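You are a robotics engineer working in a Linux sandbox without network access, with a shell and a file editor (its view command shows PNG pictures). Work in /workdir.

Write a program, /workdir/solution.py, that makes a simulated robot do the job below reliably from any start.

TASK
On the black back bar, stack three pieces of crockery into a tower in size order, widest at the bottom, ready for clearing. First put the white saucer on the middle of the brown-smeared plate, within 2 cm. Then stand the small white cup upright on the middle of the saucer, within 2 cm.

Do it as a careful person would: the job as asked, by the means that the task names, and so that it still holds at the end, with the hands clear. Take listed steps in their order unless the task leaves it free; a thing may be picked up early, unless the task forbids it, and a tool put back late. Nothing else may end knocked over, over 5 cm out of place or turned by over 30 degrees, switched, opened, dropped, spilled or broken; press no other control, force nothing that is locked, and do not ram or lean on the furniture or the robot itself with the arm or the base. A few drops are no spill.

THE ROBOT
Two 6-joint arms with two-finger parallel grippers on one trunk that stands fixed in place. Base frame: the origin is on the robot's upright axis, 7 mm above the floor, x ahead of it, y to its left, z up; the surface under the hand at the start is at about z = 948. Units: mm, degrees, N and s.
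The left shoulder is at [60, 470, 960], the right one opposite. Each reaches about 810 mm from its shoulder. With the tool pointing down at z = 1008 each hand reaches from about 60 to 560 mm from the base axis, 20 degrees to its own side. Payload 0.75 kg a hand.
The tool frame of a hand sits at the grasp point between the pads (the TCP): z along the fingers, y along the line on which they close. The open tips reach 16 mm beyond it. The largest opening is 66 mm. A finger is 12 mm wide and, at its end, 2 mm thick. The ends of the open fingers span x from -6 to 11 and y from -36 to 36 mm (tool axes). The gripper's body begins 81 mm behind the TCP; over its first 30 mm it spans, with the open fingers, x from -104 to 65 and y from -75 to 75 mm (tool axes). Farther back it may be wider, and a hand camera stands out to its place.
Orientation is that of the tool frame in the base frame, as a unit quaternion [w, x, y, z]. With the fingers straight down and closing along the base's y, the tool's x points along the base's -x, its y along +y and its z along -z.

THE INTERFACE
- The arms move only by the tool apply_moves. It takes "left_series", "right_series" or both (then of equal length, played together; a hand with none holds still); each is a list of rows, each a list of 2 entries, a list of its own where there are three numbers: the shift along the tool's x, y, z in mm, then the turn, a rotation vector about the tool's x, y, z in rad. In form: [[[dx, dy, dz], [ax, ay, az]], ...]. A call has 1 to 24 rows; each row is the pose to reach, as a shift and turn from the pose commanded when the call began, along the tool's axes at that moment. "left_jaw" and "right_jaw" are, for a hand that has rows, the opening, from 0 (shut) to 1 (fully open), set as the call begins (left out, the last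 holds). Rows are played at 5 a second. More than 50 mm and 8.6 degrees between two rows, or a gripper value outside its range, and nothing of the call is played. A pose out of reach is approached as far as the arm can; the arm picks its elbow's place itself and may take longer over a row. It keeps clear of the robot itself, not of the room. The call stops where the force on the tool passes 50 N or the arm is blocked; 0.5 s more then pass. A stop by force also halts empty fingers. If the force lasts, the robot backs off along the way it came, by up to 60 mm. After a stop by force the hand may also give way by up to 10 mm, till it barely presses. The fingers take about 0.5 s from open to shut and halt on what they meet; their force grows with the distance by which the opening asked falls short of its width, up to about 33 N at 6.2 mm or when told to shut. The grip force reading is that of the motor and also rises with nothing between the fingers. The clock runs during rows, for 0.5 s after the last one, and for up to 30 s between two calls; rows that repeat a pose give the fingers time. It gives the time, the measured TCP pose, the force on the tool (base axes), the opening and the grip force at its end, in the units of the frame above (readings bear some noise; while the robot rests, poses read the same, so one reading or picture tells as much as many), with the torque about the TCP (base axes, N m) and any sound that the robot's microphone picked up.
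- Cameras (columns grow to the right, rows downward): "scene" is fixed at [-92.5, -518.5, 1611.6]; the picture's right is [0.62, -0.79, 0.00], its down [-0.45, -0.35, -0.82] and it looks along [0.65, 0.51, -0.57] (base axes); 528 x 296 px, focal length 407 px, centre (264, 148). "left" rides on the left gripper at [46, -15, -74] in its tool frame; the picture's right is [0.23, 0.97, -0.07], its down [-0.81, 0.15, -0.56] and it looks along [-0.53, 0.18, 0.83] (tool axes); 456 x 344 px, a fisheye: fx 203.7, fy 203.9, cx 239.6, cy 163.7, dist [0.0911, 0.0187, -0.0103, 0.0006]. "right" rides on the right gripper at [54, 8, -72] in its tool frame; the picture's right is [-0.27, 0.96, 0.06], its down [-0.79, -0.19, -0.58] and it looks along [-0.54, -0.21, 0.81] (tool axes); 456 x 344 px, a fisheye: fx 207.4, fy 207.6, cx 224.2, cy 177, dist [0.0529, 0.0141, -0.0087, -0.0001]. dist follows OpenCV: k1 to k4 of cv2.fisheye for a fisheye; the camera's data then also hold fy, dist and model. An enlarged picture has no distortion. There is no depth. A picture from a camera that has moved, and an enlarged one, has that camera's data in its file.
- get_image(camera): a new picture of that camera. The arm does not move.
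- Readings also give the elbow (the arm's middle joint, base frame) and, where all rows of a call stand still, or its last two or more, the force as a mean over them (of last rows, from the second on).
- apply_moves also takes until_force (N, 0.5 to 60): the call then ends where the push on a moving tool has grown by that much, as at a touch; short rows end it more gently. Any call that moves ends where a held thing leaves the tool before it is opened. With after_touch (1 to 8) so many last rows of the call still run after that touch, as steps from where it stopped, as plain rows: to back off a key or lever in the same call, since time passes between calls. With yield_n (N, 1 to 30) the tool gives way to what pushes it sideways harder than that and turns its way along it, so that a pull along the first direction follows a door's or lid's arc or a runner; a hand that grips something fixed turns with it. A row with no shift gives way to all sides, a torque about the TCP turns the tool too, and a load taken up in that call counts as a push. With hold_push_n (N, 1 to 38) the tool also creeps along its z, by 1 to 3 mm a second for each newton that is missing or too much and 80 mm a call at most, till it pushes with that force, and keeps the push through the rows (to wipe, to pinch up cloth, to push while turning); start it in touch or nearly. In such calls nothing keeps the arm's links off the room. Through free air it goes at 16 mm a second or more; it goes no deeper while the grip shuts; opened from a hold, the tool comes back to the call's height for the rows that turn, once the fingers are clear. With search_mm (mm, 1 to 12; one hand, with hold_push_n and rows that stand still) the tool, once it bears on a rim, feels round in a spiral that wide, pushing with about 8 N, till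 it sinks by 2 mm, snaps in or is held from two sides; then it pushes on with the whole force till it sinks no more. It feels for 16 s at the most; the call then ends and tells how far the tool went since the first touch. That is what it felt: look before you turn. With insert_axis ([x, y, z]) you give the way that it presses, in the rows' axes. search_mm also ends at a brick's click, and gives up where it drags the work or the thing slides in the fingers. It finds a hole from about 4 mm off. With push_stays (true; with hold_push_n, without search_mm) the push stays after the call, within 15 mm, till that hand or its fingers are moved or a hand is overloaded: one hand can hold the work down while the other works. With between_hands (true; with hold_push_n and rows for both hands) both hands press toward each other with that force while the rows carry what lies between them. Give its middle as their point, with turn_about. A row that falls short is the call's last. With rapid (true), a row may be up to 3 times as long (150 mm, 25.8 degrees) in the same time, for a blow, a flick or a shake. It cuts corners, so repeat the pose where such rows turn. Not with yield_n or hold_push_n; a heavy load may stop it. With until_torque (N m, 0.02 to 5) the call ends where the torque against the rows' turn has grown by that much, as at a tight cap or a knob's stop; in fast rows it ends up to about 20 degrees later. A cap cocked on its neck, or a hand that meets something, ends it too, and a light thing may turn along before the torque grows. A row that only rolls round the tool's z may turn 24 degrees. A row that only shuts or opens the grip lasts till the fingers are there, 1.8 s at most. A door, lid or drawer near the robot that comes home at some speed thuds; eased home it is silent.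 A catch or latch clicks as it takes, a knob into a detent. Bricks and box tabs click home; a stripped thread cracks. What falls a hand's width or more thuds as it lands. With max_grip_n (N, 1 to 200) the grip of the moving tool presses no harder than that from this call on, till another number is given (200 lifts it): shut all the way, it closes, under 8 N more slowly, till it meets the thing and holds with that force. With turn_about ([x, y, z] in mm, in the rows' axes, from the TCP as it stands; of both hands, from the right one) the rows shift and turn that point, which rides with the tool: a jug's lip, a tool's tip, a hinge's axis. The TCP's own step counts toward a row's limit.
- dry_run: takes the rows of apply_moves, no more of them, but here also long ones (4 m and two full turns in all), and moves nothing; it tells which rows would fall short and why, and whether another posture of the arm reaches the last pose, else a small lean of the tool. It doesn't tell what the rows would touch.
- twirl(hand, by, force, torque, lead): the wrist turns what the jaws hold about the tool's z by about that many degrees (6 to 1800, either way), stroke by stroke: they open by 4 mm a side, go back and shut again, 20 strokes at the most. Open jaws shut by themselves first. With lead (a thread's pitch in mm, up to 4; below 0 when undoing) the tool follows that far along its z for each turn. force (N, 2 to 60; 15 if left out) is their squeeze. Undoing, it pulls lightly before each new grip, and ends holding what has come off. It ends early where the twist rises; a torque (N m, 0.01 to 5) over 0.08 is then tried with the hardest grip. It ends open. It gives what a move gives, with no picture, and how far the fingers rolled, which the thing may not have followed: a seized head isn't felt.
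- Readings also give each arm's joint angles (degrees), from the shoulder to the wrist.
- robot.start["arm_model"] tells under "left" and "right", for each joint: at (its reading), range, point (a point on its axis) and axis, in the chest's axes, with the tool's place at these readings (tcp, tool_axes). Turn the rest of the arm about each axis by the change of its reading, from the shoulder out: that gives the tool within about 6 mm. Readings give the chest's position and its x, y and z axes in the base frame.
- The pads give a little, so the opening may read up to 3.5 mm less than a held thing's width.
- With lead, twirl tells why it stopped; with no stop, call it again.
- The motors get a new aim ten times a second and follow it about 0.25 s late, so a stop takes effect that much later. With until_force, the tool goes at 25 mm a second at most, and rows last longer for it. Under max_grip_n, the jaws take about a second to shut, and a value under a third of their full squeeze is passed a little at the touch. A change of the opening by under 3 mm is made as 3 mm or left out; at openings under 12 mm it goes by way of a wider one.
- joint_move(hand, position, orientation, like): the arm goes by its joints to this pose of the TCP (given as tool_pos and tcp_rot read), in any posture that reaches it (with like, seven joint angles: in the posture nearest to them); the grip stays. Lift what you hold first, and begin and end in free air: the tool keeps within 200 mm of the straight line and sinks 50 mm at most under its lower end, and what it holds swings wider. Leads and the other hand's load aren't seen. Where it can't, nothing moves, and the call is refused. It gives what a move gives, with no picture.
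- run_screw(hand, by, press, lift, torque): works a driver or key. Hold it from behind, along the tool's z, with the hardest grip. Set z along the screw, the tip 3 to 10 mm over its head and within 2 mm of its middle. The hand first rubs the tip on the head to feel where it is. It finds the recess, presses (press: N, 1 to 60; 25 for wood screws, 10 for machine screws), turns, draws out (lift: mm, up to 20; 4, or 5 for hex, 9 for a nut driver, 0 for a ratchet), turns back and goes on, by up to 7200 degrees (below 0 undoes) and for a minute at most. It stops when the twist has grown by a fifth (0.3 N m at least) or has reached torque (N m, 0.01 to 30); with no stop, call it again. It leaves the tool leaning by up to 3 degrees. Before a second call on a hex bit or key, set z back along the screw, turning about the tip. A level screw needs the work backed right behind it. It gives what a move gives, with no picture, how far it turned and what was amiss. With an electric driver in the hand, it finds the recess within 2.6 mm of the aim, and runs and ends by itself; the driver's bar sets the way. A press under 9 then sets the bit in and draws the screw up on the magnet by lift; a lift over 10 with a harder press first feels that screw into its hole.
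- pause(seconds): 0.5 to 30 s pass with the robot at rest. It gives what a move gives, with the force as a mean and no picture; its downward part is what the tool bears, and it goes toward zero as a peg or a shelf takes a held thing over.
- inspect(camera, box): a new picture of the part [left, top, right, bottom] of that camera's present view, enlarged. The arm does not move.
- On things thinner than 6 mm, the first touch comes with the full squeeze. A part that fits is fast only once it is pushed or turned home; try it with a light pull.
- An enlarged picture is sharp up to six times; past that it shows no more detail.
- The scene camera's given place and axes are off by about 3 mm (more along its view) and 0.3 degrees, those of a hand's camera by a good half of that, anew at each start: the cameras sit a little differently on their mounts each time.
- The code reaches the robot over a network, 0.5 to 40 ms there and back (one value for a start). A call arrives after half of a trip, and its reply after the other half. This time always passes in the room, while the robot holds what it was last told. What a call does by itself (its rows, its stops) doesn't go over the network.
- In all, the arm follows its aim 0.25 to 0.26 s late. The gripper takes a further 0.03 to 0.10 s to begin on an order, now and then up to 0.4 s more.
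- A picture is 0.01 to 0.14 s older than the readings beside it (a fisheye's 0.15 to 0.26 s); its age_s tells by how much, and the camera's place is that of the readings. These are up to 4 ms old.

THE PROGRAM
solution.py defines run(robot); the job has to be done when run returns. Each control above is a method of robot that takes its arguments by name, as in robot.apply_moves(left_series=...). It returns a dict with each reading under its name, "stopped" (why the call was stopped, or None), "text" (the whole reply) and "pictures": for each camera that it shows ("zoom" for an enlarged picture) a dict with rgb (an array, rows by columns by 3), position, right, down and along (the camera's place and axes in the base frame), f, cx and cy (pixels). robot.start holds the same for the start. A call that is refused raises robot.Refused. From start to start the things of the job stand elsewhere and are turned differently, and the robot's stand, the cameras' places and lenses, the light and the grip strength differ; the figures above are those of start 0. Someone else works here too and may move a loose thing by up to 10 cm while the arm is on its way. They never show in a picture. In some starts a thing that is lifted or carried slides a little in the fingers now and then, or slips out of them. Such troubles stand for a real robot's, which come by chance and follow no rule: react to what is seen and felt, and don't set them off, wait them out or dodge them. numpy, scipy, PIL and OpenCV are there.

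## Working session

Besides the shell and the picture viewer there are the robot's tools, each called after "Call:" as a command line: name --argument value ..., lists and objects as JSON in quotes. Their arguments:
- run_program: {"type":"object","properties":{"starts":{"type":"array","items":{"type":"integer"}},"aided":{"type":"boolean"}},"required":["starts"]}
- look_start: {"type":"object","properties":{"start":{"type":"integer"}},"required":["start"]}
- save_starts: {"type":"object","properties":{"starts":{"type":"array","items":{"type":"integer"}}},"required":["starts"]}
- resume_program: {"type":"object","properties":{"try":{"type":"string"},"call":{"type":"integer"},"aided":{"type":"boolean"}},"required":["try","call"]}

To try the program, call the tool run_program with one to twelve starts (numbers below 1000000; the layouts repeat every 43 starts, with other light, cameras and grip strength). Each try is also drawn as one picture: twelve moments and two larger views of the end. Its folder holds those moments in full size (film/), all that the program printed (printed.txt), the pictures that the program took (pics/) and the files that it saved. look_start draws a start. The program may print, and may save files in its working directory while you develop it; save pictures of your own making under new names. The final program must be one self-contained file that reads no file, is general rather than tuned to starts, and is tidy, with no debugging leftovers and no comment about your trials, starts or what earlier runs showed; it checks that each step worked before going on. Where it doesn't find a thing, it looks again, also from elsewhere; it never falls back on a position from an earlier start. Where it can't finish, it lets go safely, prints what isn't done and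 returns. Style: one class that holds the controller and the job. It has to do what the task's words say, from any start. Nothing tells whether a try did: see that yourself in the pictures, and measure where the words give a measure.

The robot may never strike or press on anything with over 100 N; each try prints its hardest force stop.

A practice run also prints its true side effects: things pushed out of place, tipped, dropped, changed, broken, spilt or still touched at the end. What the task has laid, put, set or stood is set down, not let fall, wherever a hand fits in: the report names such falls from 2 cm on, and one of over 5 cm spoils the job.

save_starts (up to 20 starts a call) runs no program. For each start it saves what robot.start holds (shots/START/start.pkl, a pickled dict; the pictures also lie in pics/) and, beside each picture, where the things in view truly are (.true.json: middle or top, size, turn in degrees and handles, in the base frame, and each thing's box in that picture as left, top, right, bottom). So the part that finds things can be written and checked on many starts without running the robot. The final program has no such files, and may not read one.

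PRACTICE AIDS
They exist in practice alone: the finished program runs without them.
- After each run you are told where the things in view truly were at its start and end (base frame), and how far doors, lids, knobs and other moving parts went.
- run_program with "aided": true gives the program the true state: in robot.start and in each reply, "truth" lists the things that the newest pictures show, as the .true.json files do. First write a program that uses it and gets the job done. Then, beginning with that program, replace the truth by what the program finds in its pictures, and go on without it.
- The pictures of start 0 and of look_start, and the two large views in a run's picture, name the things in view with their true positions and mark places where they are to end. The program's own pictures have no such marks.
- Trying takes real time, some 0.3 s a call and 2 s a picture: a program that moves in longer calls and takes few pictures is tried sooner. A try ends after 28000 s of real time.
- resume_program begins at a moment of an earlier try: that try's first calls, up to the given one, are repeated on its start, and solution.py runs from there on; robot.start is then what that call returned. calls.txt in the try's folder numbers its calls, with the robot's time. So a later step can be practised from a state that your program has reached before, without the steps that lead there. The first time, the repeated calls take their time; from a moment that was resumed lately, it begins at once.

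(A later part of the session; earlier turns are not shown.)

```bash
cd /workdir && cat job.py
```

```text
    def go(self, hand, pose, step, free=True, **options):
        """Move to a pose, and again if the hand falls short or, in free air, misses it; a stop is a setback."""
        for attempt in range(3):
            done = self.move(hand, pose, step / (1 + attempt), free=free, **options)
            if self.now["stopped"]:
                raise Setback(f"the {hand} hand " + ("lost its load" if self.slipped() else "was stopped"))
            if done and (not free or np.linalg.norm(self.tool(hand)[0] - self.target[hand][:3]) < 4.5):
                return
        if not done:
            raise Setback(f"the {hand} hand cannot reach its pose")

    def touch_down(self, hand, pose_for, highest, lowest):
        """Lower the hand in small steps till it is held up; gives the height of the touch."""
        lags = []
        for height in np.arange(highest, lowest - 0.1, -2.0):
            self.go(hand, pose_for(height), 4, free=False)
            lags.append(self.tool(hand)[0][2] - self.target[hand][2])
            if len(lags) > 2 and lags[-1] > max(min(lags) + 2.4, 1.8) and all(np.diff(lags[-3:]) > [0.4, 1.2]):
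                break
        return height + lags[-1]

    def parking(self, hand, choice):
        """A pose over the robot's own stand; choice 0 hides the least of the bar from the scene camera."""
        level = self.level or BAR_HEIGHT
        spots = [piece["foot"] for piece in self.where.values()]
        if len(spots) < 3:
            spots = [[x, y, level] for x in range(350, 751, 100) for y in range(-400, 501, 100)]
        sight = unit(np.array(spots, float) - self.eye)
        options = []
        for bearing in (0, 30, 60, 90):
            pose = self.pose_round(hand, bearing, 210, max(level + 190, 1130), 0)
            chain = self.posture(hand, pose[:3], self.axes(hand, pose))[1][1:] + [pose[:3]]
            arm = np.vstack([np.linspace(a, b, 8) for a, b in zip(chain, chain[1:])]
                            + [pose[:3] + HAND_OUTLINE @ self.axes(hand, pose).T]) - self.eye
            gap = np.linalg.norm(np.cross(sight[:, None], arm), axis=2).min(1)
            options.append((np.clip(130 - gap, 0, 80).mean() + 0.002 * bearing, pose))
        return sorted(options, key=lambda option: option[0])[choice][1]

    def pose_round(self, hand, bearing, radius, height, tilt):
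        """A pose so many degrees round the shoulder, from straight ahead toward the robot's middle."""
        angle = np.radians(-bearing if hand == "left" else bearing)
        return np.r_[self.shoulder[hand][:2] + radius * np.array([np.cos(angle), np.sin(angle)]), height, tilt, 0, 0]

    def park(self, hand, choice=0):
        """Draw a hand back along its fingers, lift it and swing it over the stand."""
        pose, here = self.parking(hand, choice), self.target[hand].copy()
        if self.level is not None and here[2] < self.level + 90:
            here[:3] -= 25 * self.axes(hand, here)[:, 2]
            self.move(hand, here, 6)
            self.move(hand, np.r_[here[:2], self.level + 130, min(here[3], 45), here[4:]], 12)
        if np.abs(pose - here).max() > 30:
            self.skew[hand] = np.eye(3)
            if not self.move(hand, pose, 35, opening=FULL_OPENING, arc=True):
                self.move(hand, pose, 15, arc=True)
        if hand in self.adrift:
            self.take_command(hand, pose)

    # ---- seeing

    def picture(self, camera, box=None):
        """A new picture or an enlarged part of one; a hand's is set right like its reading, its fingers marked."""
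        if box is None:
            pic = dict(self.robot.get_image(camera=camera)["pictures"][camera], camera=camera)
        else:
            pic = dict(self.robot.inspect(camera=camera, box=box)["pictures"]["zoom"], camera=camera)
        if camera == "scene":
            return pic
        position, axes = self.tool(camera)
        error = axes @ self.reading(camera)[1].T
        pic.update({name: error @ pic[name] for name in ("right", "down", "along")},
                   position=position + error @ (pic["position"] - position))
        finger = FINGER + [0, self.now[camera + "_grip_width"] / 2, 0]
        return hide(pic, [position + finger * [1, side, 1] @ axes.T for side in (1, -1)])

    def enlarged(self, pic, piece):
        """A close picture of a piece, with room for a cup's handle or for the tower on a plate."""
        radius, height = {"cup": (54, 35), "saucer": (64, 12), "plate": (50, 70)}[piece["kind"]]
        at = project(pic, np.vstack([surface(piece), circle(piece, radius, height)]))
        margin, size = 0.06 * np.ptp(at, axis=0).max() + 4, np.array(np.shape(pic["rgb"])[1::-1])
        corner = np.clip(at.min(0) - margin, 0, size - 24)
        return self.picture(pic["camera"], [int(v) for v in (*corner, *np.clip(at.max(0) + margin, corner + 24, size))])

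    def guess_level(self, pic):
        """First estimate of the bar's height and the crockery's scale, from how large a dish looks."""
        eye, slack = pic["position"][2], (12, 0.1, 0.1 if pic["camera"] == "scene" else 4, 0.05)

        def implied_scale(dish):
            ratio = dish["scale"] / (eye - dish["foot"][2])
            return ratio * (eye - FLOOR) / (1 + ratio * BAR_HEIGHT)

        def merit(dish):
            partners = [other["support"] for other in dishes
                        if other["kind"] != dish["kind"] and abs(implied_scale(other) - implied_scale(dish)) < 0.02]
            return 2 * dish["support"] + max(partners, default=0) + 0.1 * (dish["kind"] == "plate")

        dishes = [piece for scale in (0.88, 0.94, 1.0, 1.06) for kind in ("plate", "saucer")
                  for piece in search(pic, kind, BAR_HEIGHT * scale + FLOOR, scale, *WORK_AREA, slack, 3)
                  if abs(piece["scale"] - scale) < 0.09 and looks_right(pic, piece)]
        for dish in sorted(dishes, key=merit, reverse=True)[:5]:
            zoom = self.enlarged(pic, dish)
            dish = fit_outline(zoom, dish, slack, 10)
            smeared = smear(zoom, dish) > 0.05
            if dish["support"] > 0.65 and looks_right(zoom, dish) and smeared == (dish["kind"] == "plate"):
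                self.scale = implied_scale(dish)
                self.level = BAR_HEIGHT * self.scale + FLOOR
                self.gauged = pic["camera"] != "scene"
                return

    def gauge_level(self, hand, pic, dish):
        """Measure height and scale: the scene camera and a hand's camera see one dish from two heights."""
        position = self.tool(hand)[0]
        height = position[2] + (pic["position"] - position) @ dish["axis"]
        drop = (pic["position"] - dish["foot"]) @ dish["axis"] / dish["scale"]
        ratio = self.scale / (self.eye[2] - self.level)
        scale = ratio * (self.eye[2] - height) / (1 - ratio * drop)
        self.scale = scale + np.clip(0.5 * (self.scale - scale), -0.015, 0.015)
        level = self.eye[2] - self.scale / ratio
        for piece in self.where.values():
            piece["foot"] = self.eye + (piece["foot"] - self.eye) * (self.eye[2] - level) / (self.eye[2] - self.level)
            piece["scale"] = self.scale
        self.level, self.gauged = level, True

    def spot(self, pic, kind):
        """Find a piece that stands on the bar and confirm it enlarged; None if it does not show."""
        area, slack = (WORK_AREA, SCENE_SLACK) if pic["camera"] == "scene" else ((pic["position"], 400), HAND_SLACK)
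        for piece in search(pic, kind, self.level, self.scale, *area, slack, 12)[:4]:
            if 150 < piece["foot"][0] < 950:
                zoom = self.enlarged(pic, piece)
                piece = fit_outline(zoom, dict(piece, scale=self.scale), slack, 8)
                if piece["support"] > 0.55 and looks_right(zoom, piece):
                    return dict(piece, picture=zoom)
        return None

    def spot_tower(self, plate):
        """The pieces that stand on the plate."""
        zoom, tower = plate["picture"], {}
        saucer = find_rim(zoom, "saucer", plate, 39)
        cup = find_rim(zoom, "cup", saucer, 55)
        clear = hide(zoom, [surface(cup)]) if cup["support"] > 0.5 else zoom
        saucer = fit_outline(clear, saucer, (4, 1, 1.5, 1e-4), 4)
        if saucer["support"] - 2 * smear(clear, saucer) > 0.55:
            tower["saucer"] = saucer
        cup = find_rim(zoom, "cup", tower.get("saucer", plate), 55)
        if cup["support"] > 0.5:
            tower["cup"] = cup
        return tower

    def spot_leaning(self, pic, plate):
        """A saucer that lies across the plate's rim, if one does."""
        saucer = find_rim(pic, "saucer", plate, 150)
        if saucer["support"] > 0.45:
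            zoom = self.enlarged(pic, saucer)
            saucer = fit_outline(zoom, saucer, (8, 1, 5, 1e-4), 10)
            if saucer["support"] > 0.6 and looks_right(zoom, saucer):
                return {"saucer": saucer}
        return {}

    def viewpoints(self):
        """The cameras to look through, one after the other, with the arms placed for each."""
        for choice in range(4):
            for hand in HANDS:
                self.park(hand, choice)
            yield "scene"
        for hand in HANDS:
            self.park(hand)
        for hand in HANDS:
            for bearing, radius in ((0, 380), (25, 420), (50, 480)):
                pose = self.pose_round(hand, bearing, radius, (self.level or BAR_HEIGHT) + 210, 20)
                self.move(hand, pose, 35, arc=True)
                yield hand
            self.park(hand)

    def survey(self):
        """Find the three pieces and see how far the tower has got."""
        found, tower = {}, {}
        for camera in self.viewpoints():
            pic = self.picture(camera)
            if not self.gauged and not found:
                self.guess_level(pic)
            if self.level is None:
                continue
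            plate = self.spot(pic, "plate")
            stacked = self.spot_tower(plate) if plate else {}
            if plate:
                found.setdefault("plate", plate)
            for kind in sorted({"saucer", "cup"} - {*found, *stacked}):
                piece = self.spot(pic, kind)
                if piece and (kind == "cup" or not plate or apart(piece, plate) > 140 * self.scale):
                    found[kind] = piece
                elif plate and kind == "saucer":
                    stacked.update(self.spot_leaning(pic, plate))
            for kind, piece in stacked.items():
                tower[kind] = piece["foot"] - plate["foot"]
                found[kind] = dict(piece, foot=found["plate"]["foot"] + tower[kind],
                                   axis=piece["axis"] - plate["axis"] + UP)
            if len(found) == 3:
                break
        self.stood += [piece["foot"] for piece in found.values()]
        self.tower = tower
        self.where = {kind: make_piece(kind, piece["foot"], self.scale, piece["axis"] if kind in tower else UP)
                      for kind, piece in found.items()}
        if "cup" in found and "cup" not in tower:
            self.handle = handle_bearing(found["cup"]["picture"], found["cup"], self.bystanders("cup"))

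    def track(self, hand, piece, slack=HAND_SLACK, reach=18.0, least=0.5):
        """Find a piece again with a hand's camera; as it stands level, it also shows how the hand is turned."""
        kind = piece["kind"]
        if kind in self.tower:
            plate = make_piece("plate", piece["foot"] - self.tower[kind], self.scale)
            return dict(piece, foot=self.track(hand, plate, slack, reach, 0.35)["foot"] + self.tower[kind])
        pic = self.picture(hand)
        if self.load:
            pic = hide(pic, [surface(self.in_room(hand, self.load["hold"]))])
        guess = dict(piece, scale=self.scale)
        seen = fit_outline(pic, guess, slack, reach)
        if seen["support"] < 0.8:
            rivals = [fit_outline(pic, moved(guess, turn(UP * angle) @ [reach, 0, 0]), slack, reach)
                      for angle in np.radians(range(0, 360, 60))]
            for rival in rivals + search(pic, kind, piece["foot"][2], self.scale, piece["foot"], 140, slack):
                if rival["support"] > seen["support"] + 0.1 and rival["strain"] < 3.5 and looks_right(pic, rival):
                    seen = rival
        if seen["support"] < least:
            raise Setback(f"the {kind} is not where it was")
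        if kind == "saucer" and not self.gauged and seen["support"] > 0.7:
            self.gauge_level(hand, pic, seen)
        position, axes = self.tool(hand)
        hinges = np.array([axes[:, 2], unit(np.cross(UP, axes[:, 2]))])
        error = np.linalg.solve(np.cross(hinges, seen["axis"]).T[:2], -seen["axis"][:2]) @ hinges
        self.skew[hand] = self.skew[hand] @ turn(error @ axes)
        return make_piece(kind, moved(seen, 0, error, position)["foot"], self.scale)

    def look_closely(self, hand, piece):
        """Find a piece a last time from just before it, where other things may show behind it."""
        side = unit(np.cross(UP, self.tool(hand)[1][:, 2]))
        guesses = [moved(piece, side * shift) for shift in (0, -4, 4, -8, 8, -12, 12)]
        seen = best_fit(self.picture(hand), guesses, CLOSE_SLACK)
        if seen["support"] < 0.42:
            raise Setback(f"the {piece['kind']} is not where it was")
        return seen if piece["kind"] in self.tower else dict(seen, axis=UP)

    # ---- poses of the job

    def pose_at(self, hand, piece, forward, height, tool_point, tool_up, swing):
        """The pose that lays a tool point forward of and above a piece's foot, along the tool's heading."""
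        pose = np.r_[piece["foot"], 90.0, 0.0, swing]
        for _ in range(4):
            heading = self.axes(hand, pose)[:, 2] * [1, 1, 0]
            heading = unit(heading - UP * (heading @ piece["axis"]) / piece["axis"][2])
            pose = self.aim(hand, piece["foot"] + forward * heading + height * piece["axis"], piece["axis"],
                            np.array(tool_point, float), tool_up, swing)
        return pose

    def heading(self, hand, pose):
        x, y, _ = self.axes(hand, pose)[:, 2]
        return np.degrees(np.arctan2(y, x))

    @staticmethod
    def tool_up(hand, kind, tilt):
        """Where 'up' lies in tool axes: a cup is held by its sides, a saucer from above and below."""
        side = [-1, 0] if kind == "cup" else [0, -1 if hand == "left" else 1]
        return np.r_[np.sin(np.radians(tilt)) * np.array(side), -np.cos(np.radians(tilt))]

    def scoop_pose(self, hand, saucer, under, height, swing, tilt=SCOOP_TILT, opening=SCOOP_OPENING):
        """The lower fingertip so far under a saucer's rim, and so high above its foot."""
        tip = [0, 0, TIP] - self.tool_up(hand, "saucer", 90) * (opening / 2 + 2)
        forward = under - RADIUS["saucer"] * self.scale
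        return self.pose_at(hand, saucer, forward, height, tip, self.tool_up(hand, "saucer", tilt), swing)

    def level_pose(self, hand, piece, forward, height, tilt, swing, back=1.0):
< truncated lines 271-398 >
...ry_pose(load, stop, LOW_GAP[kind], between) for stop, between in stops[:-1]]
            gaps = [self.clearance(hand, pose, tall) if self.feasible(hand, pose) else 0.0 for pose in poses]
            gaps += [apart(stop, cup) - 110 * self.scale for stop, _ in stops[:-1] for cup in tall]
            options.append((min(gaps + [20.0]), stops))
        return max(options, key=lambda option: option[0])[1]

    # ---- steps of the job

    def close_in(self, hand, piece, viewpoints, opening):
        """Come down to a piece through viewpoints, finding it again at each."""
        for number, pose_for in enumerate(viewpoints):
            self.go(hand, pose_for(piece), 12 if number else 30, opening=opening, arc=number == 0)
            if pose_for is viewpoints[-1]:
                return self.look_closely(hand, piece)
            expected, piece = piece, self.track(hand, piece, HAND_SLACK, 14 if number else 22)
            if apart(piece, expected) > (20 if number else 45) + 3 * len(self.failures):
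                raise Setback(f"the {piece['kind']} has been moved")

    def holds(self):
        """Whether the fingers are kept apart by a load."""
        if self.load is None:
            return False
        hand, kind = self.load["hand"], self.load["hold"]["kind"]
        return self.now[hand + "_grip_width"] > (35 * self.scale if kind == "cup" else 1.2)

    def slipped(self):
        """Whether the last move ended because the load slipped out of the fingers."""
        return "left the tool" in (self.now.get("stopped") or "")

    def slides(self, hand, hold):
        """The ways in which a piece may have slid in the fingers."""
        pads = np.array([0, 0, TIP / 2])
        if hold["kind"] == "cup":
            return [moved(hold, [0, 0, out] - hold["axis"] * down, np.radians([0, pivot, 0]), pads)
                    for out in (0, 8) for pivot in (0, 16, -16) for down in (0, 8, 16, 24)]
        hold = self.usual_hold(hand, "saucer", CARRY_TILT)
        return [moved(hold, [0, 0, out], np.radians([sag * np.sign(hold["axis"][1]), swing, 0]), pads)
                for swing in (0, 14, -14) for out in (0, 7) for sag in (0, 5, 10, 15, 20)]

    def barely_held(self, hold):
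        """Whether a saucer sags in the fingers, or a cup hangs by its lip."""
        if hold["kind"] == "saucer":
            return hold["axis"][2] > -0.11
        return ([0, 0, TIP] - hold["foot"]) @ hold["axis"] > PROFILES["cup"][-1, 1] * self.scale - 5

    def check_hold(self):
        """Make sure that the load is still in the fingers and see how it lies there."""
        hand, hold = self.load["hand"], self.load["hold"]
        kind = hold["kind"]
        if not self.holds():
            raise Setback(f"the {kind} is not in the fingers")

        def in_fingers(piece):
            piece = self.in_tool(hand, piece)
            return np.linalg.norm(np.cross(piece["foot"] - [0, 0, TIP], piece["axis"])) < RADIUS[kind] * self.scale

        pic = self.picture(hand)
        seen = fit_outline(pic, self.in_room(hand, hold), STILL_SLACK, 1, True)
        if seen["support"] < 0.75:
            guesses = [self.in_room(hand, guess) for guess in self.slides(hand, hold)]
            slid = best_fit(pic, guesses, HELD_SLACK[kind], in_fingers)
            seen = slid if slid["support"] > seen["support"] + 0.25 else seen
        if seen["support"] > 0.6:
            self.load["hold"] = self.in_tool(hand, seen)

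    def take_saucer(self, plan):
        """Slide the lower finger under the saucer's rim, pinch the rim and lift."""
        hand, swing = plan["hand"], plan["swing"]
        saucer = self.close_in(hand, self.where["saucer"], [
            lambda piece: self.scoop_pose(hand, piece, -22, 105, swing),
            lambda piece: self.scoop_pose(hand, piece, -20, 55, swing),
            lambda piece: self.scoop_pose(hand, piece, -16, 16, swing)], SCOOP_OPENING)
        lowest = -10.0
        if "saucer" in self.tower:
            rim = circle(saucer, RADIUS["saucer"], 0)
            rim = rim[np.argmin(np.linalg.norm(rim - self.tool(hand)[0], axis=1))]
            rim += self.tower["saucer"] - saucer["foot"]
            lowest = max(0.0, ground("plate", rim, self.scale) - rim[2]) + self.tip_error
        touch = self.touch_down(hand, lambda height: self.scoop_pose(hand, saucer, -9 - height / 2, height, swing),
                                max(10, lowest + 8), lowest)
        if "saucer" not in self.tower:
            self.tip_error = touch
        # The pad would catch on the bar, so the tip skims just above it.
        height = touch + 2.5
        for under in (-7, 0, 6, 12):
            self.go(hand, self.scoop_pose(hand, saucer, under, height, swing), 3, free=False)
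            wanted = self.scoop_pose(hand, saucer, under, touch + 1.5, swing)
            height += 0.7 * np.clip(wanted[2] - self.tool(hand)[0][2], -2, 2)
        self.jaws(hand, 0, 5, max_grip_n=200)
        self.load = dict(plan)
        self.go(hand, self.carry_pose(self.load, saucer, 2, swing, 6, 58), 4, free=False)
        return saucer

    def take_cup(self, plan):
        """Pass the open fingers round the cup's narrower lower half, then grip its straight upper half."""
        hand, swing, tilt = plan["hand"], plan["swing"], plan["tilt"]
        cup = self.close_in(hand, self.where["cup"], [
            lambda piece: self.level_pose(hand, piece, 0, 30, tilt - 14, swing, 150),
            lambda piece: self.level_pose(hand, piece, 0, 30, tilt - 7, swing, 92),
            lambda piece: self.level_pose(hand, piece, -54, 50, tilt - 3, swing)], FULL_OPENING)
        for forward, height in ((-38, 35), (-10, 31), (0, CUP_GRIP)):
            pose = self.level_pose(hand, cup, forward, max(height * self.scale, self.headroom(tilt)), tilt, swing)
            self.go(hand, pose, 4, free=forward < -30)
        self.jaws(hand, 0, 6, max_grip_n=25)
        hold = self.in_tool(hand, cup)
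        hold["foot"][1] = 0.0
        handle = 0.0 if self.handle is None else self.handle - self.heading(hand, self.target[hand])
        self.load = dict(plan, hold=hold, handle=handle)
        return cup

    def room_to_plate(self, piece):
        """How far a piece is from touching the plate, seen from above."""
        return apart(piece, self.where["plate"]) - (RADIUS["plate"] + RADIUS[piece["kind"]]) * self.scale

    def hover(self, place, gap=None, forward=0.0, tilt=CARRY_TILT, step=16.0):
        """Bring the load over a place, by default no higher than it needs to be, and answer a slide in the fingers."""
        load = self.load
        hand, kind = load["hand"], load["hold"]["kind"]
        if gap is None:
            gap = (LOW_GAP if self.room_to_plate(dict(place, kind=kind)) > 55 else HIGH_GAP)[kind]
        for _ in range(3):
            hold = load["hold"]
            self.go(hand, self.carry_pose(load, place, gap, load["swing"], forward, tilt), step)
            load["over"] = place
            self.check_hold()
            if self.barely_held(load["hold"]) and self.room_to_plate(self.in_room(hand, load["hold"])) > 8:
                if kind == "saucer":
                    load["hold"] = hold
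                    self.release_saucer(place, 0.0)
                else:
                    self.release_cup(place, 0.0)
                raise Setback(f"the {kind} slid in the fingers and was put down for a new grip")
            if np.linalg.norm(load["hold"]["foot"] - hold["foot"]) < 5:
                return

    def carry(self, place, swing=None):
        for stop, between in self.route(place, self.easiest_swing(place) if swing is None else swing):
            self.load["swing"] = between
            self.hover(stop)

    def carry_to_plate(self, plate):
        """Carry the load to the plate, following it if it has been moved; gives the plate as last seen."""
        load = self.load
        for _ in range(3):
            swing = self.easiest_swing(plate)
            self.carry(self.lookout(load, plate, swing), swing)
            expected, plate = plate, self.track(load["hand"], plate, CARRY_SLACK, 20, 0.33)
            self.where["plate"] = plate
            pose = self.carry_pose(load, plate, 20, load["swing"])
            if np.linalg.norm(self.drawn_in(load["hand"], pose) - pose) > 10:
                raise Setback("the plate is out of this hand's reach")
            if apart(plate, expected) < 15:
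                break
        return plate

    def release_saucer(self, place, seat):
        """Lower the saucer till its far side rests, then stand the lower finger up so that the rim slides off it."""
        load = self.load
        hand, swing = load["hand"], load["swing"]
        self.touch_down(hand, lambda gap: self.carry_pose(load, place, gap, swing, -2, 62), seat + 7, seat - 1)
        place = dict(place, foot=place["foot"] - self.tool(hand)[1][:, 0] * load["hold"]["foot"][0])
        self.jaws(hand, SCOOP_OPENING, 4)
        self.load = None
        rest = seat + np.clip(self.tip_error, -2, 4)

        def tip_at(under, height, tilt):
            return self.scoop_pose(hand, place, under, height, swing, tilt, RELEASE_OPENING)

        tilt = next((tilt for tilt in range(28, 52, 4) if self.feasible(hand, tip_at(1, rest, tilt))), 52)
        self.go(hand, self.scoop_pose(hand, place, 2, rest + 15, swing, max(tilt, 36)), 12, free=False)
        self.go(hand, tip_at(1, rest + 11, tilt), 12, free=False, opening=RELEASE_OPENING)
        rest = self.touch_down(hand, lambda height: tip_at(1, height, tilt), rest + 7, rest - 3)
        self.go(hand, tip_at(0, rest + 3, tilt), 3, free=False)
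        self.go(hand, tip_at(-18, rest + 11, tilt), 4, free=False)

    def release_cup(self, place, seat):
        """Lower the cup till it stands, open the fingers and draw them back."""
        load = self.load
        hand, swing = load["hand"], load["swing"]
        self.touch_down(hand, lambda gap: self.carry_pose(load, place, gap, swing), seat + 2, seat - 12)
        self.jaws(hand, FULL_OPENING)
        self.load = None
        position, axes = self.tool(hand)
        position += 8 * UP - 48 * unit(axes[:, 2] * [1, 1, 0])
        self.go(hand, np.r_[position, self.target[hand][3:]], 4, free=False)

    def set_down(self, place, seat):
        if self.load["hold"]["kind"] == "saucer":
            self.hover(place, seat + 14, -2, 62, 6)
            self.release_saucer(place, seat)
        else:
            self.hover(place, seat + 18, step=8)
            self.release_cup(place, seat)

    def bring(self, kind, aside=False):
        """Put a piece on the tower, or on a free spot if it is in the way or has to change hands."""
        piece, place = self.where[kind], self.where["plate"]
        plan = None if aside else self.plan(piece, place)
        if plan is None:
            aside, place = True, self.free_spot(piece)
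            plan = self.plan(piece, place)
        hand = plan["hand"]
        self.attempt = (kind, hand, plan["swing"])
        piece = self.take_saucer(plan) if kind == "saucer" else self.take_cup(plan)
        # The hand's readings and the scene camera disagree by about as much at the other pieces as at this one.
        offset = (piece["foot"] - self.where[kind]["foot"]) * [1, 1, 0]
        self.where = {name: moved(other, offset) for name, other in self.where.items()}
        seat = self.tower.pop(kind, np.zeros(3))[2]
        origin = make_piece(kind, piece["foot"] - seat * UP, self.scale)
        self.load.update(origin=origin, over=origin, seat=seat)
        self.hover(origin, forward=6 * (kind == "saucer"), step=6)
        place = make_piece(place["kind"], [*(place["foot"] + offset)[:2], origin["foot"][2]], self.scale)
        if aside:
            self.carry(place)
            self.set_down(place, 0.0)
            return
        place = self.carry_to_plate(place)
        if kind == "cup":
            self.handle = self.load["handle"] + self.heading(hand, self.target[hand])
            place = moved(place, (self.tower["saucer"] + self.cup_balance()) * [1, 1, 0])
        self.carry(place, self.load["swing"])
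        self.set_down(place, SEAT[kind] * self.scale)

    def cup_balance(self):
        """Where the cup's body stands on the saucer, so that with its handle it is about in the middle."""
        return np.zeros(3) if self.handle is None else turn(UP * np.radians(self.handle)) @ [-4.0, 0, 0]

    def let_go(self):
        """After a setback, put a piece that is still held back where it stood, or else down where it is."""
        load = self.load
        try:
            if self.holds() and not self.slipped():
                self.carry(load["origin"])
                self.set_down(load["origin"], load["seat"])
        except (Setback, self.robot.Refused):
            if self.holds() and not self.slipped():
                pose = self.target[load["hand"]].copy()
                lowest = surface(self.in_room(load["hand"], load["hold"]))[:, 2].min()
                pose[2] -= max(lowest - load["origin"]["foot"][2], 0)
                self.move(load["hand"], pose, 3, free=False, until_force=15)
        if self.holds():
            self.jaws(load["hand"], FULL_OPENING if load["hold"]["kind"] == "cup" else SCOOP_OPENING)
        self.load = None

    def undone(self):
        """What the last survey leaves to do, in order."""
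        saucer, cup = self.tower.get("saucer"), self.tower.get("cup")
        steps = []
        if saucer is None or np.linalg.norm(saucer[:2]) > (16 if cup is None else 18.5):
            steps.append("saucer")
        if saucer is None or cup is None or np.linalg.norm((cup - saucer - self.cup_balance())[:2]) > 11:
            steps.append("cup")
        return steps

    def advance(self, kind):
        """Do the next thing that is needed to get a piece into its place."""
        unseen = [name for name in ("plate", kind) if name not in self.where]
        if unseen:
            raise Setback("cannot see the " + " and the ".join(unseen))
        if kind == "saucer" and "cup" in self.tower:
            self.bring("cup", aside=True)
        else:
            self.bring(kind)

    def run(self):
        for hand in HANDS:
            self.take_command(hand, self.upright_pose(hand))
        idle_rounds = 0
        for rounds_left in range(ROUNDS, -1, -1):
            self.attempt = None
            try:
                self.survey()
                if not self.undone() or not rounds_left or idle_rounds == 2:
                    break
                self.advance(self.undone()[0])
            except (Setback, self.robot.Refused) as setback:
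                print(f"Looking again: {setback}.")
                self.failures.append(self.attempt)
                self.let_go()
            idle_rounds = 0 if self.attempt else idle_rounds + 1
        for kind in self.undone():
            print(f"Not done: the {kind} is not seen on the middle of the {'plate' if kind == 'saucer' else 'saucer'}.")


def run(robot):
    CrockeryStacker(robot).run()
```

```bash
cd /workdir && sed -n 268,402p job.py
```

```text
        return self.pose_at(hand, saucer, forward, height, tip, self.tool_up(hand, "saucer", tilt), swing)

    def level_pose(self, hand, piece, forward, height, tilt, swing, back=1.0):
        """The fingers side by side, pointing at a place forward of and above a piece's foot from so far back."""
        return self.pose_at(hand, piece, forward, height, [0, 0, back], self.tool_up(hand, "cup", tilt), swing)

    def headroom(self, tilt):
        """How high the TCP has to be, with the fingers side by side, for the camera to clear the bar."""
        return 15 - (HAND_OUTLINE @ self.tool_up(None, "cup", tilt)).min()

    def usual_hold(self, hand, kind, tilt):
        """How a piece comes to lie in the fingers, in tool axes."""
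        if kind == "cup":
            up = self.tool_up(hand, kind, tilt)
            return make_piece(kind, [0, 0, 1] - up * CUP_GRIP * self.scale, self.scale, up)
        up, inward = self.tool_up(hand, kind, 76.5), self.tool_up(hand, kind, 166.5)
        return make_piece(kind, [0, 0, 4] + (60 * inward - 11 * up) * self.scale, self.scale, up)

    def carry_pose(self, load, place, gap, swing, forward=0.0, tilt=CARRY_TILT):
        """The pose that holds a load over a place, its lowest point so far above the place's foot."""
        hand, hold = load["hand"], load["hold"]
        up = self.tool_up(hand, "saucer", tilt) if hold["kind"] == "saucer" else hold["axis"]
        sag = -((surface(hold) - hold["foot"]) @ up).min()
        return self.pose_at(hand, place, forward, gap + sag, hold["foot"], up, swing)

    def lookout(self, load, place, swing):
        """The stop near a place from which the hand's camera sees it past the load."""
        heading = self.heading(load["hand"], self.carry_pose(load, place, 0, swing))
        forward, inward = LOOKOUT[load["hold"]["kind"]]
        leftward = -inward if load["hand"] == "left" else inward
        return moved(place, turn(UP * np.radians(heading)) @ [forward, leftward, 0])

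    def in_room(self, hand, hold):
        position, axes = self.tool(hand)
        return make_piece(hold["kind"], position + axes @ hold["foot"], self.scale, axes @ hold["axis"])

    def in_tool(self, hand, piece):
        position, axes = self.tool(hand)
        return make_piece(piece["kind"], (piece["foot"] - position) @ axes, self.scale, piece["axis"] @ axes)

    # ---- planning

    def effort(self, hand, poses, pieces):
        """How awkward a few poses are: infinite where out of reach or in the way of a piece."""
        gap = min(self.clearance(hand, pose, pieces) for pose in poses)
        if gap < 3 or not all(self.feasible(hand, pose) for pose in poses):
            return np.inf
        spans, radii = zip(*[self.stretch(hand, pose) for pose in poses])
        return (0.4 * abs(poses[0][5]) + max(0, max(spans) - 560) + 0.5 * max(0, 200 - min(radii))
                + 2 * max(0, 15 - gap))

    def bystanders(self, kind, place=None):
        """The other pieces, without those at a place."""
        return [other for name, other in self.where.items()
                if name != kind and not (place and apart(other, place) < 40)]

    def handle_effort(self, hand, pose):
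        """The cup's handle has to point away from the hand, or in between its fingers."""
        off = 0.0 if self.handle is None else abs(wrap(self.handle - self.heading(hand, pose)))
        return np.inf if 54 < off < 155 else 2 * np.clip(off - 38, 0, 16)

    def take_effort(self, load, piece, swing):
        hand, tilt, kind = load["hand"], load["tilt"], piece["kind"]
        if kind == "saucer":
            poses, extra = [self.scoop_pose(hand, piece, *stage, swing) for stage in ((14, 0), (-22, 5))], 0.0
        else:
            stages = (0, max(30, self.headroom(tilt))), (-52, 42)
            poses = [self.level_pose(hand, piece, *stage, tilt, swing) for stage in stages]
            extra = self.handle_effort(hand, poses[0]) + abs(tilt - 52) + 5 * max(0, tilt - 60)
        return self.effort(hand, poses, self.bystanders(kind)) + extra + 12 * self.failures.count((kind, hand, swing))

    def put_effort(self, load, place, swing):
        hand, kind = load["hand"], load["hold"]["kind"]
        poses = [self.carry_pose(load, place, HIGH_GAP[kind], swing),
                 self.drawn_in(hand, self.carry_pose(load, self.lookout(load, place, swing), HIGH_GAP[kind], swing))]
        if kind == "saucer":
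            poses.append(self.scoop_pose(hand, place, 5, 16, swing, 48))
        return self.effort(hand, poses, self.bystanders(kind, place))

    def plan(self, piece, place):
        """The easiest way for one hand to bring a piece to a place, or None."""
        options = []
        for hand in HANDS:
            if max(np.linalg.norm(end["foot"] - self.shoulder[hand]) for end in (piece, place)) > self.links.sum() + 60:
                continue
            for tilt in (50.0, 55.0, 60.0, 66.0, 72.0) if piece["kind"] == "cup" else (CARRY_TILT,):
                load = {"hand": hand, "tilt": tilt, "hold": self.usual_hold(hand, piece["kind"], tilt)}
                takes = {swing: self.take_effort(load, piece, swing) for swing in SWINGS}
                puts = {swing: self.put_effort(load, place, swing) for swing in SWINGS}
                options += [dict(load, swing=first, effort=takes[first] + puts[second])
                            for first in SWINGS for second in SWINGS if np.sign(first) == np.sign(second)]
        return min([option for option in options if option["effort"] < np.inf],
                   key=lambda option: option["effort"], default=None)

    def free_spot(self, piece):
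        """A bare place among those where the crockery stood, from which a piece can go on to the plate."""
        pic, plate, kind = self.picture("scene"), self.where["plate"], piece["kind"]
        radius = RADIUS[kind]
        bright = channel(pic, "bright")
        bare = np.nanmedian(sample(bright, project(pic, circle(plate, 110, 0)))) + 50
        low, high = np.min(self.stood, 0), np.max(self.stood, 0)
        spots = [make_piece(kind, [x, y, self.level], self.scale)
                 for x in np.arange(low[0], high[0] + 1, 35) for y in np.arange(low[1], high[1] + 1, 35)]
        for spot in sorted(spots, key=lambda spot: abs(spot["foot"][1]) + 0.5 * spot["foot"][0]):
            roomy = all(apart(spot, other) > radius + RADIUS[other["kind"]] + 35 for other in self.bystanders(kind))
            shade = sample(bright, project(pic, [circle(spot, part * radius, 0) for part in (0.3, 0.7, 1.2)]))
            if roomy and (shade < bare).mean() > 0.9 and self.plan(piece, spot) and self.plan(spot, plate):
                return spot
        raise Setback(f"no hand can bring the {kind} to the plate")

    def easiest_swing(self, place):
        """The swing with which the load is best set down at a place, without the wrist having to turn over."""
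        load = self.load
        effort, swing = min((self.put_effort(load, place, swing) + 0.1 * abs(swing - load["swing"]), swing)
                            for swing in SWINGS if np.sign(swing) == np.sign(load["swing"]))
        return swing if effort < np.inf else load["swing"]

    def route(self, place, swing):
        """The stops (place, swing) on the load's way to a place, clear of the cup."""
        load = self.load
        hand, kind = load["hand"], load["hold"]["kind"]
        first, last = (complex(*(end["foot"] - self.shoulder[hand])[:2]) for end in (load["over"], place))
        parts = np.linspace(0, 1, int(abs(last - first) / 38) + 2)[1:]
        tall = [other for other in self.bystanders(kind) if other["kind"] == "cup"]
        options = []
        for bulge in (0, -50, 50, -100, 100, -150):
            points = first * (last / first) ** parts
            points *= 1 + bulge * np.sin(np.pi * parts) / abs(points)
            stops = [(dict(place, foot=np.r_[self.shoulder[hand][:2] + [point.real, point.imag], place["foot"][2]]),
                      load["swing"] + (swing - load["swing"]) * part) for point, part in zip(points, parts)]
            poses = [self.carry_pose(load, stop, LOW_GAP[kind], between) for stop, between in stops[:-1]]
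            gaps = [self.clearance(hand, pose, tall) if self.feasible(hand, pose) else 0.0 for pose in poses]
            gaps += [apart(stop, cup) - 110 * self.scale for stop, _ in stops[:-1] for cup in tall]
            options.append((min(gaps + [20.0]), stops))
        return max(options, key=lambda option: option[0])[1]
```

```bash
cd /workdir && cat lg.sh; ls runs | tail -15; cat runs/032_start4340/calls.txt | cut -c1-110 | head -140
```

```text
#!/bin/bash
# lg.sh run from to [grep]
awk -v a=$2 -v b=$3 '$1>=a && $1<=b' runs/$1/log.txt | grep -E "${4:-.}" | sed -E 's/ q \[[^]]*\]//; s/\.0([],} ])/\1/g; s/\. / /g; s/\.\]/]/g; s/  +/ /g; s/\[ /[/g; s/espresso //; s/used //; s/\.0$//' | cut -c1-230
029_start4321
030_start4321
031_start4321
032_start4321
032_start4332
032_start4333
032_start4334
032_start4335
032_start4336
032_start4337
032_start4338
032_start4339
032_start4340
032_start4341
032_start4342
1 0.8 s joint_move
2 1.5 s joint_move
3 6.1 s apply_moves
4 7.0 s apply_moves
5 9.9 s apply_moves
6 10.0 s get_image
7 10.7 s inspect
8 11.2 s inspect
9 12.1 s inspect
10 14.7 s apply_moves
11 17.2 s apply_moves
12 17.3 s get_image
13 17.7 s inspect
14 20.8 s apply_moves
15 23.4 s apply_moves
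16 23.4 s get_image
17 26.7 s apply_moves
18 29.2 s apply_moves
19 29.2 s get_image
20 34.5 s apply_moves
21 39.0 s apply_moves
22 43.6 s apply_moves
23 45.7 s apply_moves
24 45.7 s get_image
25 46.1 s inspect
26 46.2 s inspect
27 48.8 s apply_moves
28 48.8 s get_image
29 49.3 s inspect
30 51.8 s apply_moves
31 51.9 s get_image
32 52.3 s inspect
33 56.2 s apply_moves
34 58.4 s apply_moves
35 58.4 s get_image
36 59.1 s inspect
37 63.9 s apply_moves
38 67.2 s apply_moves
39 67.3 s get_image
40 69.1 s apply_moves
41 69.1 s get_image
42 70.9 s apply_moves
43 70.9 s get_image
44 72.1 s apply_moves
45 73.1 s apply_moves
46 74.0 s apply_moves
47 75.0 s apply_moves
48 75.9 s apply_moves
49 76.8 s apply_moves
50 77.8 s apply_moves
51 78.9 s apply_moves
52 80.3 s apply_moves
53 81.6 s apply_moves
54 82.9 s apply_moves
55 84.7 s apply_moves
56 87.2 s apply_moves
57 89.4 s apply_moves
58 89.4 s get_image
59 90.9 s apply_moves
60 90.9 s get_image
61 92.3 s apply_moves
62 92.3 s get_image
63 93.7 s apply_moves
64 93.8 s get_image
65 95.1 s apply_moves
66 95.2 s get_image
67 96.7 s apply_moves
68 96.8 s get_image
69 98.3 s apply_moves
70 98.4 s get_image
71 100.0 s apply_moves
72 100.0 s get_image
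73 101.6 s apply_moves
74 101.6 s get_image
75 103.2 s apply_moves
76 103.2 s get_image
77 104.8 s apply_moves
78 104.8 s get_image
79 104.9 s get_image
80 106.9 s apply_moves
81 108.0 s apply_moves
82 108.0 s get_image
83 109.6 s apply_moves
84 109.7 s get_image
85 110.8 s apply_moves
86 111.8 s apply_moves
87 112.7 s apply_moves
88 113.7 s apply_moves
89 114.6 s apply_moves
90 116.1 s apply_moves
91 119.3 s apply_moves
92 120.8 s apply_moves
93 122.0 s apply_moves
94 122.9 s apply_moves
95 123.9 s apply_moves
96 124.8 s apply_moves
97 125.8 s apply_moves
98 126.7 s apply_moves
99 128.2 s apply_moves
100 130.0 s apply_moves
101 131.9 s apply_moves
102 133.9 s apply_moves
103 138.4 s apply_moves
104 140.5 s apply_moves
105 142.9 s apply_moves
106 142.9 s get_image
107 143.3 s inspect
108 146.4 s apply_moves
109 148.9 s apply_moves
110 148.9 s get_image
111 149.3 s inspect
112 152.4 s apply_moves
113 155.0 s apply_moves
114 155.0 s get_image
115 155.4 s inspect
116 158.3 s apply_moves
117 160.8 s apply_moves
118 160.9 s get_image
119 166.1 s apply_moves
120 170.6 s apply_moves
121 175.2 s apply_moves
122 177.3 s apply_moves
123 177.3 s get_image
124 177.8 s inspect
125 177.9 s inspect
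126 180.4 s apply_moves
127 180.5 s get_image
128 183.5 s apply_moves
129 183.5 s get_image
130 183.9 s inspect
131 187.9 s apply_moves
132 190.1 s apply_moves
133 190.1 s get_image
134 193.2 s apply_moves
135 193.2 s get_image
136 193.7 s inspect
137 194.5 s inspect
138 196.9 s apply_moves
139 196.9 s get_image
140 198.9 s apply_moves
```

```bash
cd /workdir && cat pk.py; ls runs/032_start4340/pics | head -60; python3 pk.py 032_start4340 6 36
```

```text
import pickle,sys,numpy as np,cv2
from PIL import Image
def load(run): return pickle.load(open(f'/workdir/runs/{run}/pics.pkl','rb'))
def sheet(ims,cols=4,w=400,out='/workdir/pics/m.png',labels=None):
    tiles=[]
    h=int(w*0.76)
    for i,im in enumerate(ims):
        im=np.ascontiguousarray(np.asarray(im,np.uint8)); s=min(w/im.shape[1],h/im.shape[0])
        im=cv2.resize(im,(int(im.shape[1]*s),int(im.shape[0]*s)),interpolation=cv2.INTER_AREA if s<1 else cv2.INTER_CUBIC)
        t=np.zeros((h,w,3),np.uint8); t[:im.shape[0],:im.shape[1]]=im
        if labels: cv2.putText(t,str(labels[i]),(2,12),0,0.45,(255,255,0),1)
        tiles.append(t)
    while len(tiles)%cols: tiles.append(np.zeros((h,w,3),np.uint8))
    Image.fromarray(np.vstack([np.hstack(tiles[i:i+cols]) for i in range(0,len(tiles),cols)])).save(out)
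if __name__=='__main__':
    P=load(sys.argv[1]); a,b=(int(sys.argv[2]),int(sys.argv[3])) if len(sys.argv)>2 else (0,9999)
    P=[p for p in P if a<=p['n']<=b][:24]
    sheet([p['pic']['rgb'] for p in P],labels=[f"{p['n']} {p['cam']} {'/'.join(p['stack'][-3:])}" for p in P])
000_left.json
000_left.png
000_right.json
000_right.png
000_scene.json
000_scene.png
007_scene.json
007_scene.png
008_zoom.json
008_zoom.png
009_zoom.json
009_zoom.png
010_zoom.json
010_zoom.png
014_scene.json
014_scene.png
015_zoom.json
015_zoom.png
019_scene.json
019_scene.png
023_scene.json
023_scene.png
030_left.json
030_left.png
031_zoom.json
031_zoom.png
032_zoom.json
032_zoom.png
035_left.json
035_left.png
036_zoom.json
036_zoom.png
038_left.json
038_left.png
039_zoom.json
039_zoom.png
043_right.json
043_right.png
044_zoom.json
044_zoom.png
048_left.json
048_left.png
051_left.json
051_left.png
053_left.json
053_left.png
071_left.json
071_left.png
073_left.json
073_left.png
076_left.json
076_left.png
078_left.json
078_left.png
080_left.json
080_left.png
082_left.json
082_left.png
085_left.json
085_left.png
```

View /workdir/pics/m.png

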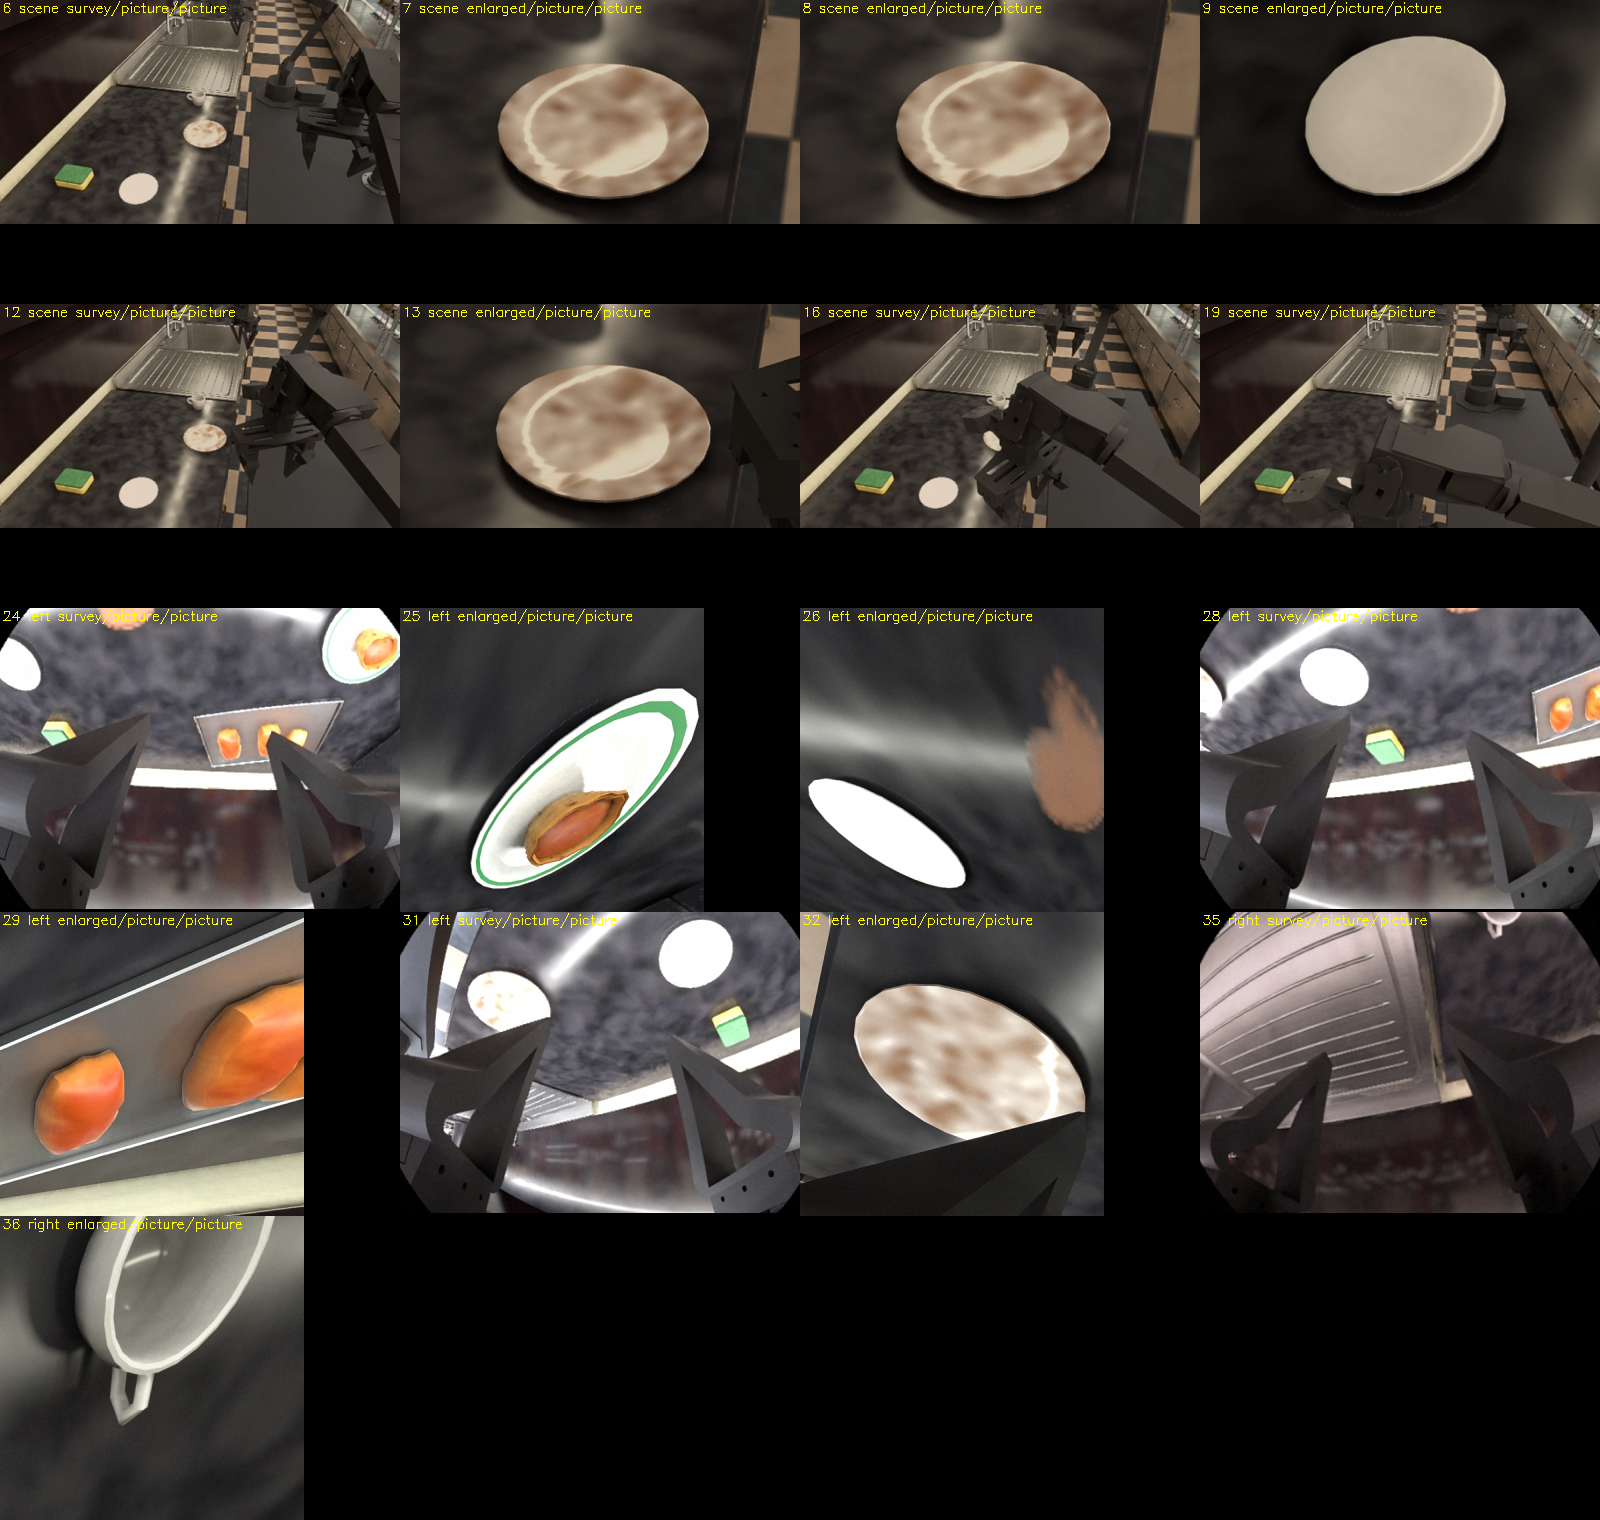

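```bash
cd /workdir && cat vis.py arm.py job.py > solution.py && cp solution.py final_v2.py && python3 -c "import solution; print('ok')" && grep -nE "truth|open\(|pickle|start0|TODO|debug|dbg" solution.py; awk 'length>120' solution.py | wc -l; wc -l solution.py; python3 -m pyflakes solution.py 2>&1 | head; grep -n "print(" solution.py; grep -n "#" solution.py
```

```text
ok
0
1269 solution.py
python3.13: No module named pyflakes
1260:                print(f"Looking again: {setback}.")
1265:            print(f"Not done: the {kind} is not seen on the middle of the {'plate' if kind == 'saucer' else 'saucer'}.")
13:# Outer profiles (radius, height) of the set of crockery at scale 1; the scale is measured.
20:WELL = 7.0  # the height of the flat middle of a dish
21:# How a piece rests off the middle of the one below it: (offset, height of its foot, outward lean in degrees).
27:# The middle line (radius, height) of the cup's handle.
267:    # Glare is clipped to pure white, so beside it the camera's colour cast would pass for a smear.
328:    # What is left when thin bright things are wiped out is the bar behind them, with its glare.
345:BAR_HEIGHT = 938.0  # above the floor, at scale 1; only a first guess
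347:WORK_AREA = (550.0, 0.0), 750.0  # its middle, and how far from that pieces are sought
348:SEAT = {"saucer": 7.0, "cup": 14.0}  # how high a stacked piece's foot is above the bar, at scale 1
349:LONGEST_SPAN = 600.0  # shoulder to wrist
350:NEAREST_WRIST = 165.0  # from the waist's axis
353:CUP_GRIP = 39.0  # above the cup's foot, at scale 1
354:LOW_GAP = {"saucer": 19.0, "cup": 28.0}  # under a load over the bare bar
355:HIGH_GAP = {"saucer": 30.0, "cup": 46.0}  # the same near the plate
356:# Where a hand's camera sees most of the plate past the load: beyond its middle, and toward the other hand.
360:# Corners of a shut finger, in tool axes.
363:# Balls of 12 mm radius that outline the hand, in tool axes.
368:# How far a piece may be from where it is expected: sideways mm, height mm, lean degrees, scale.
393:        self.adrift = set(HANDS)  # hands whose commanded pose is known only roughly
405:    # ---- arm model
497:    # ---- motion
645:    # ---- seeing
828:    # ---- poses of the job
894:    # ---- planning
990:    # ---- steps of the job
1066:        # The pad would catch on the bar, so the tip skims just above it.
1188:        # The hand's readings and the scene camera disagree by about as much at the other pieces as at this one.
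```

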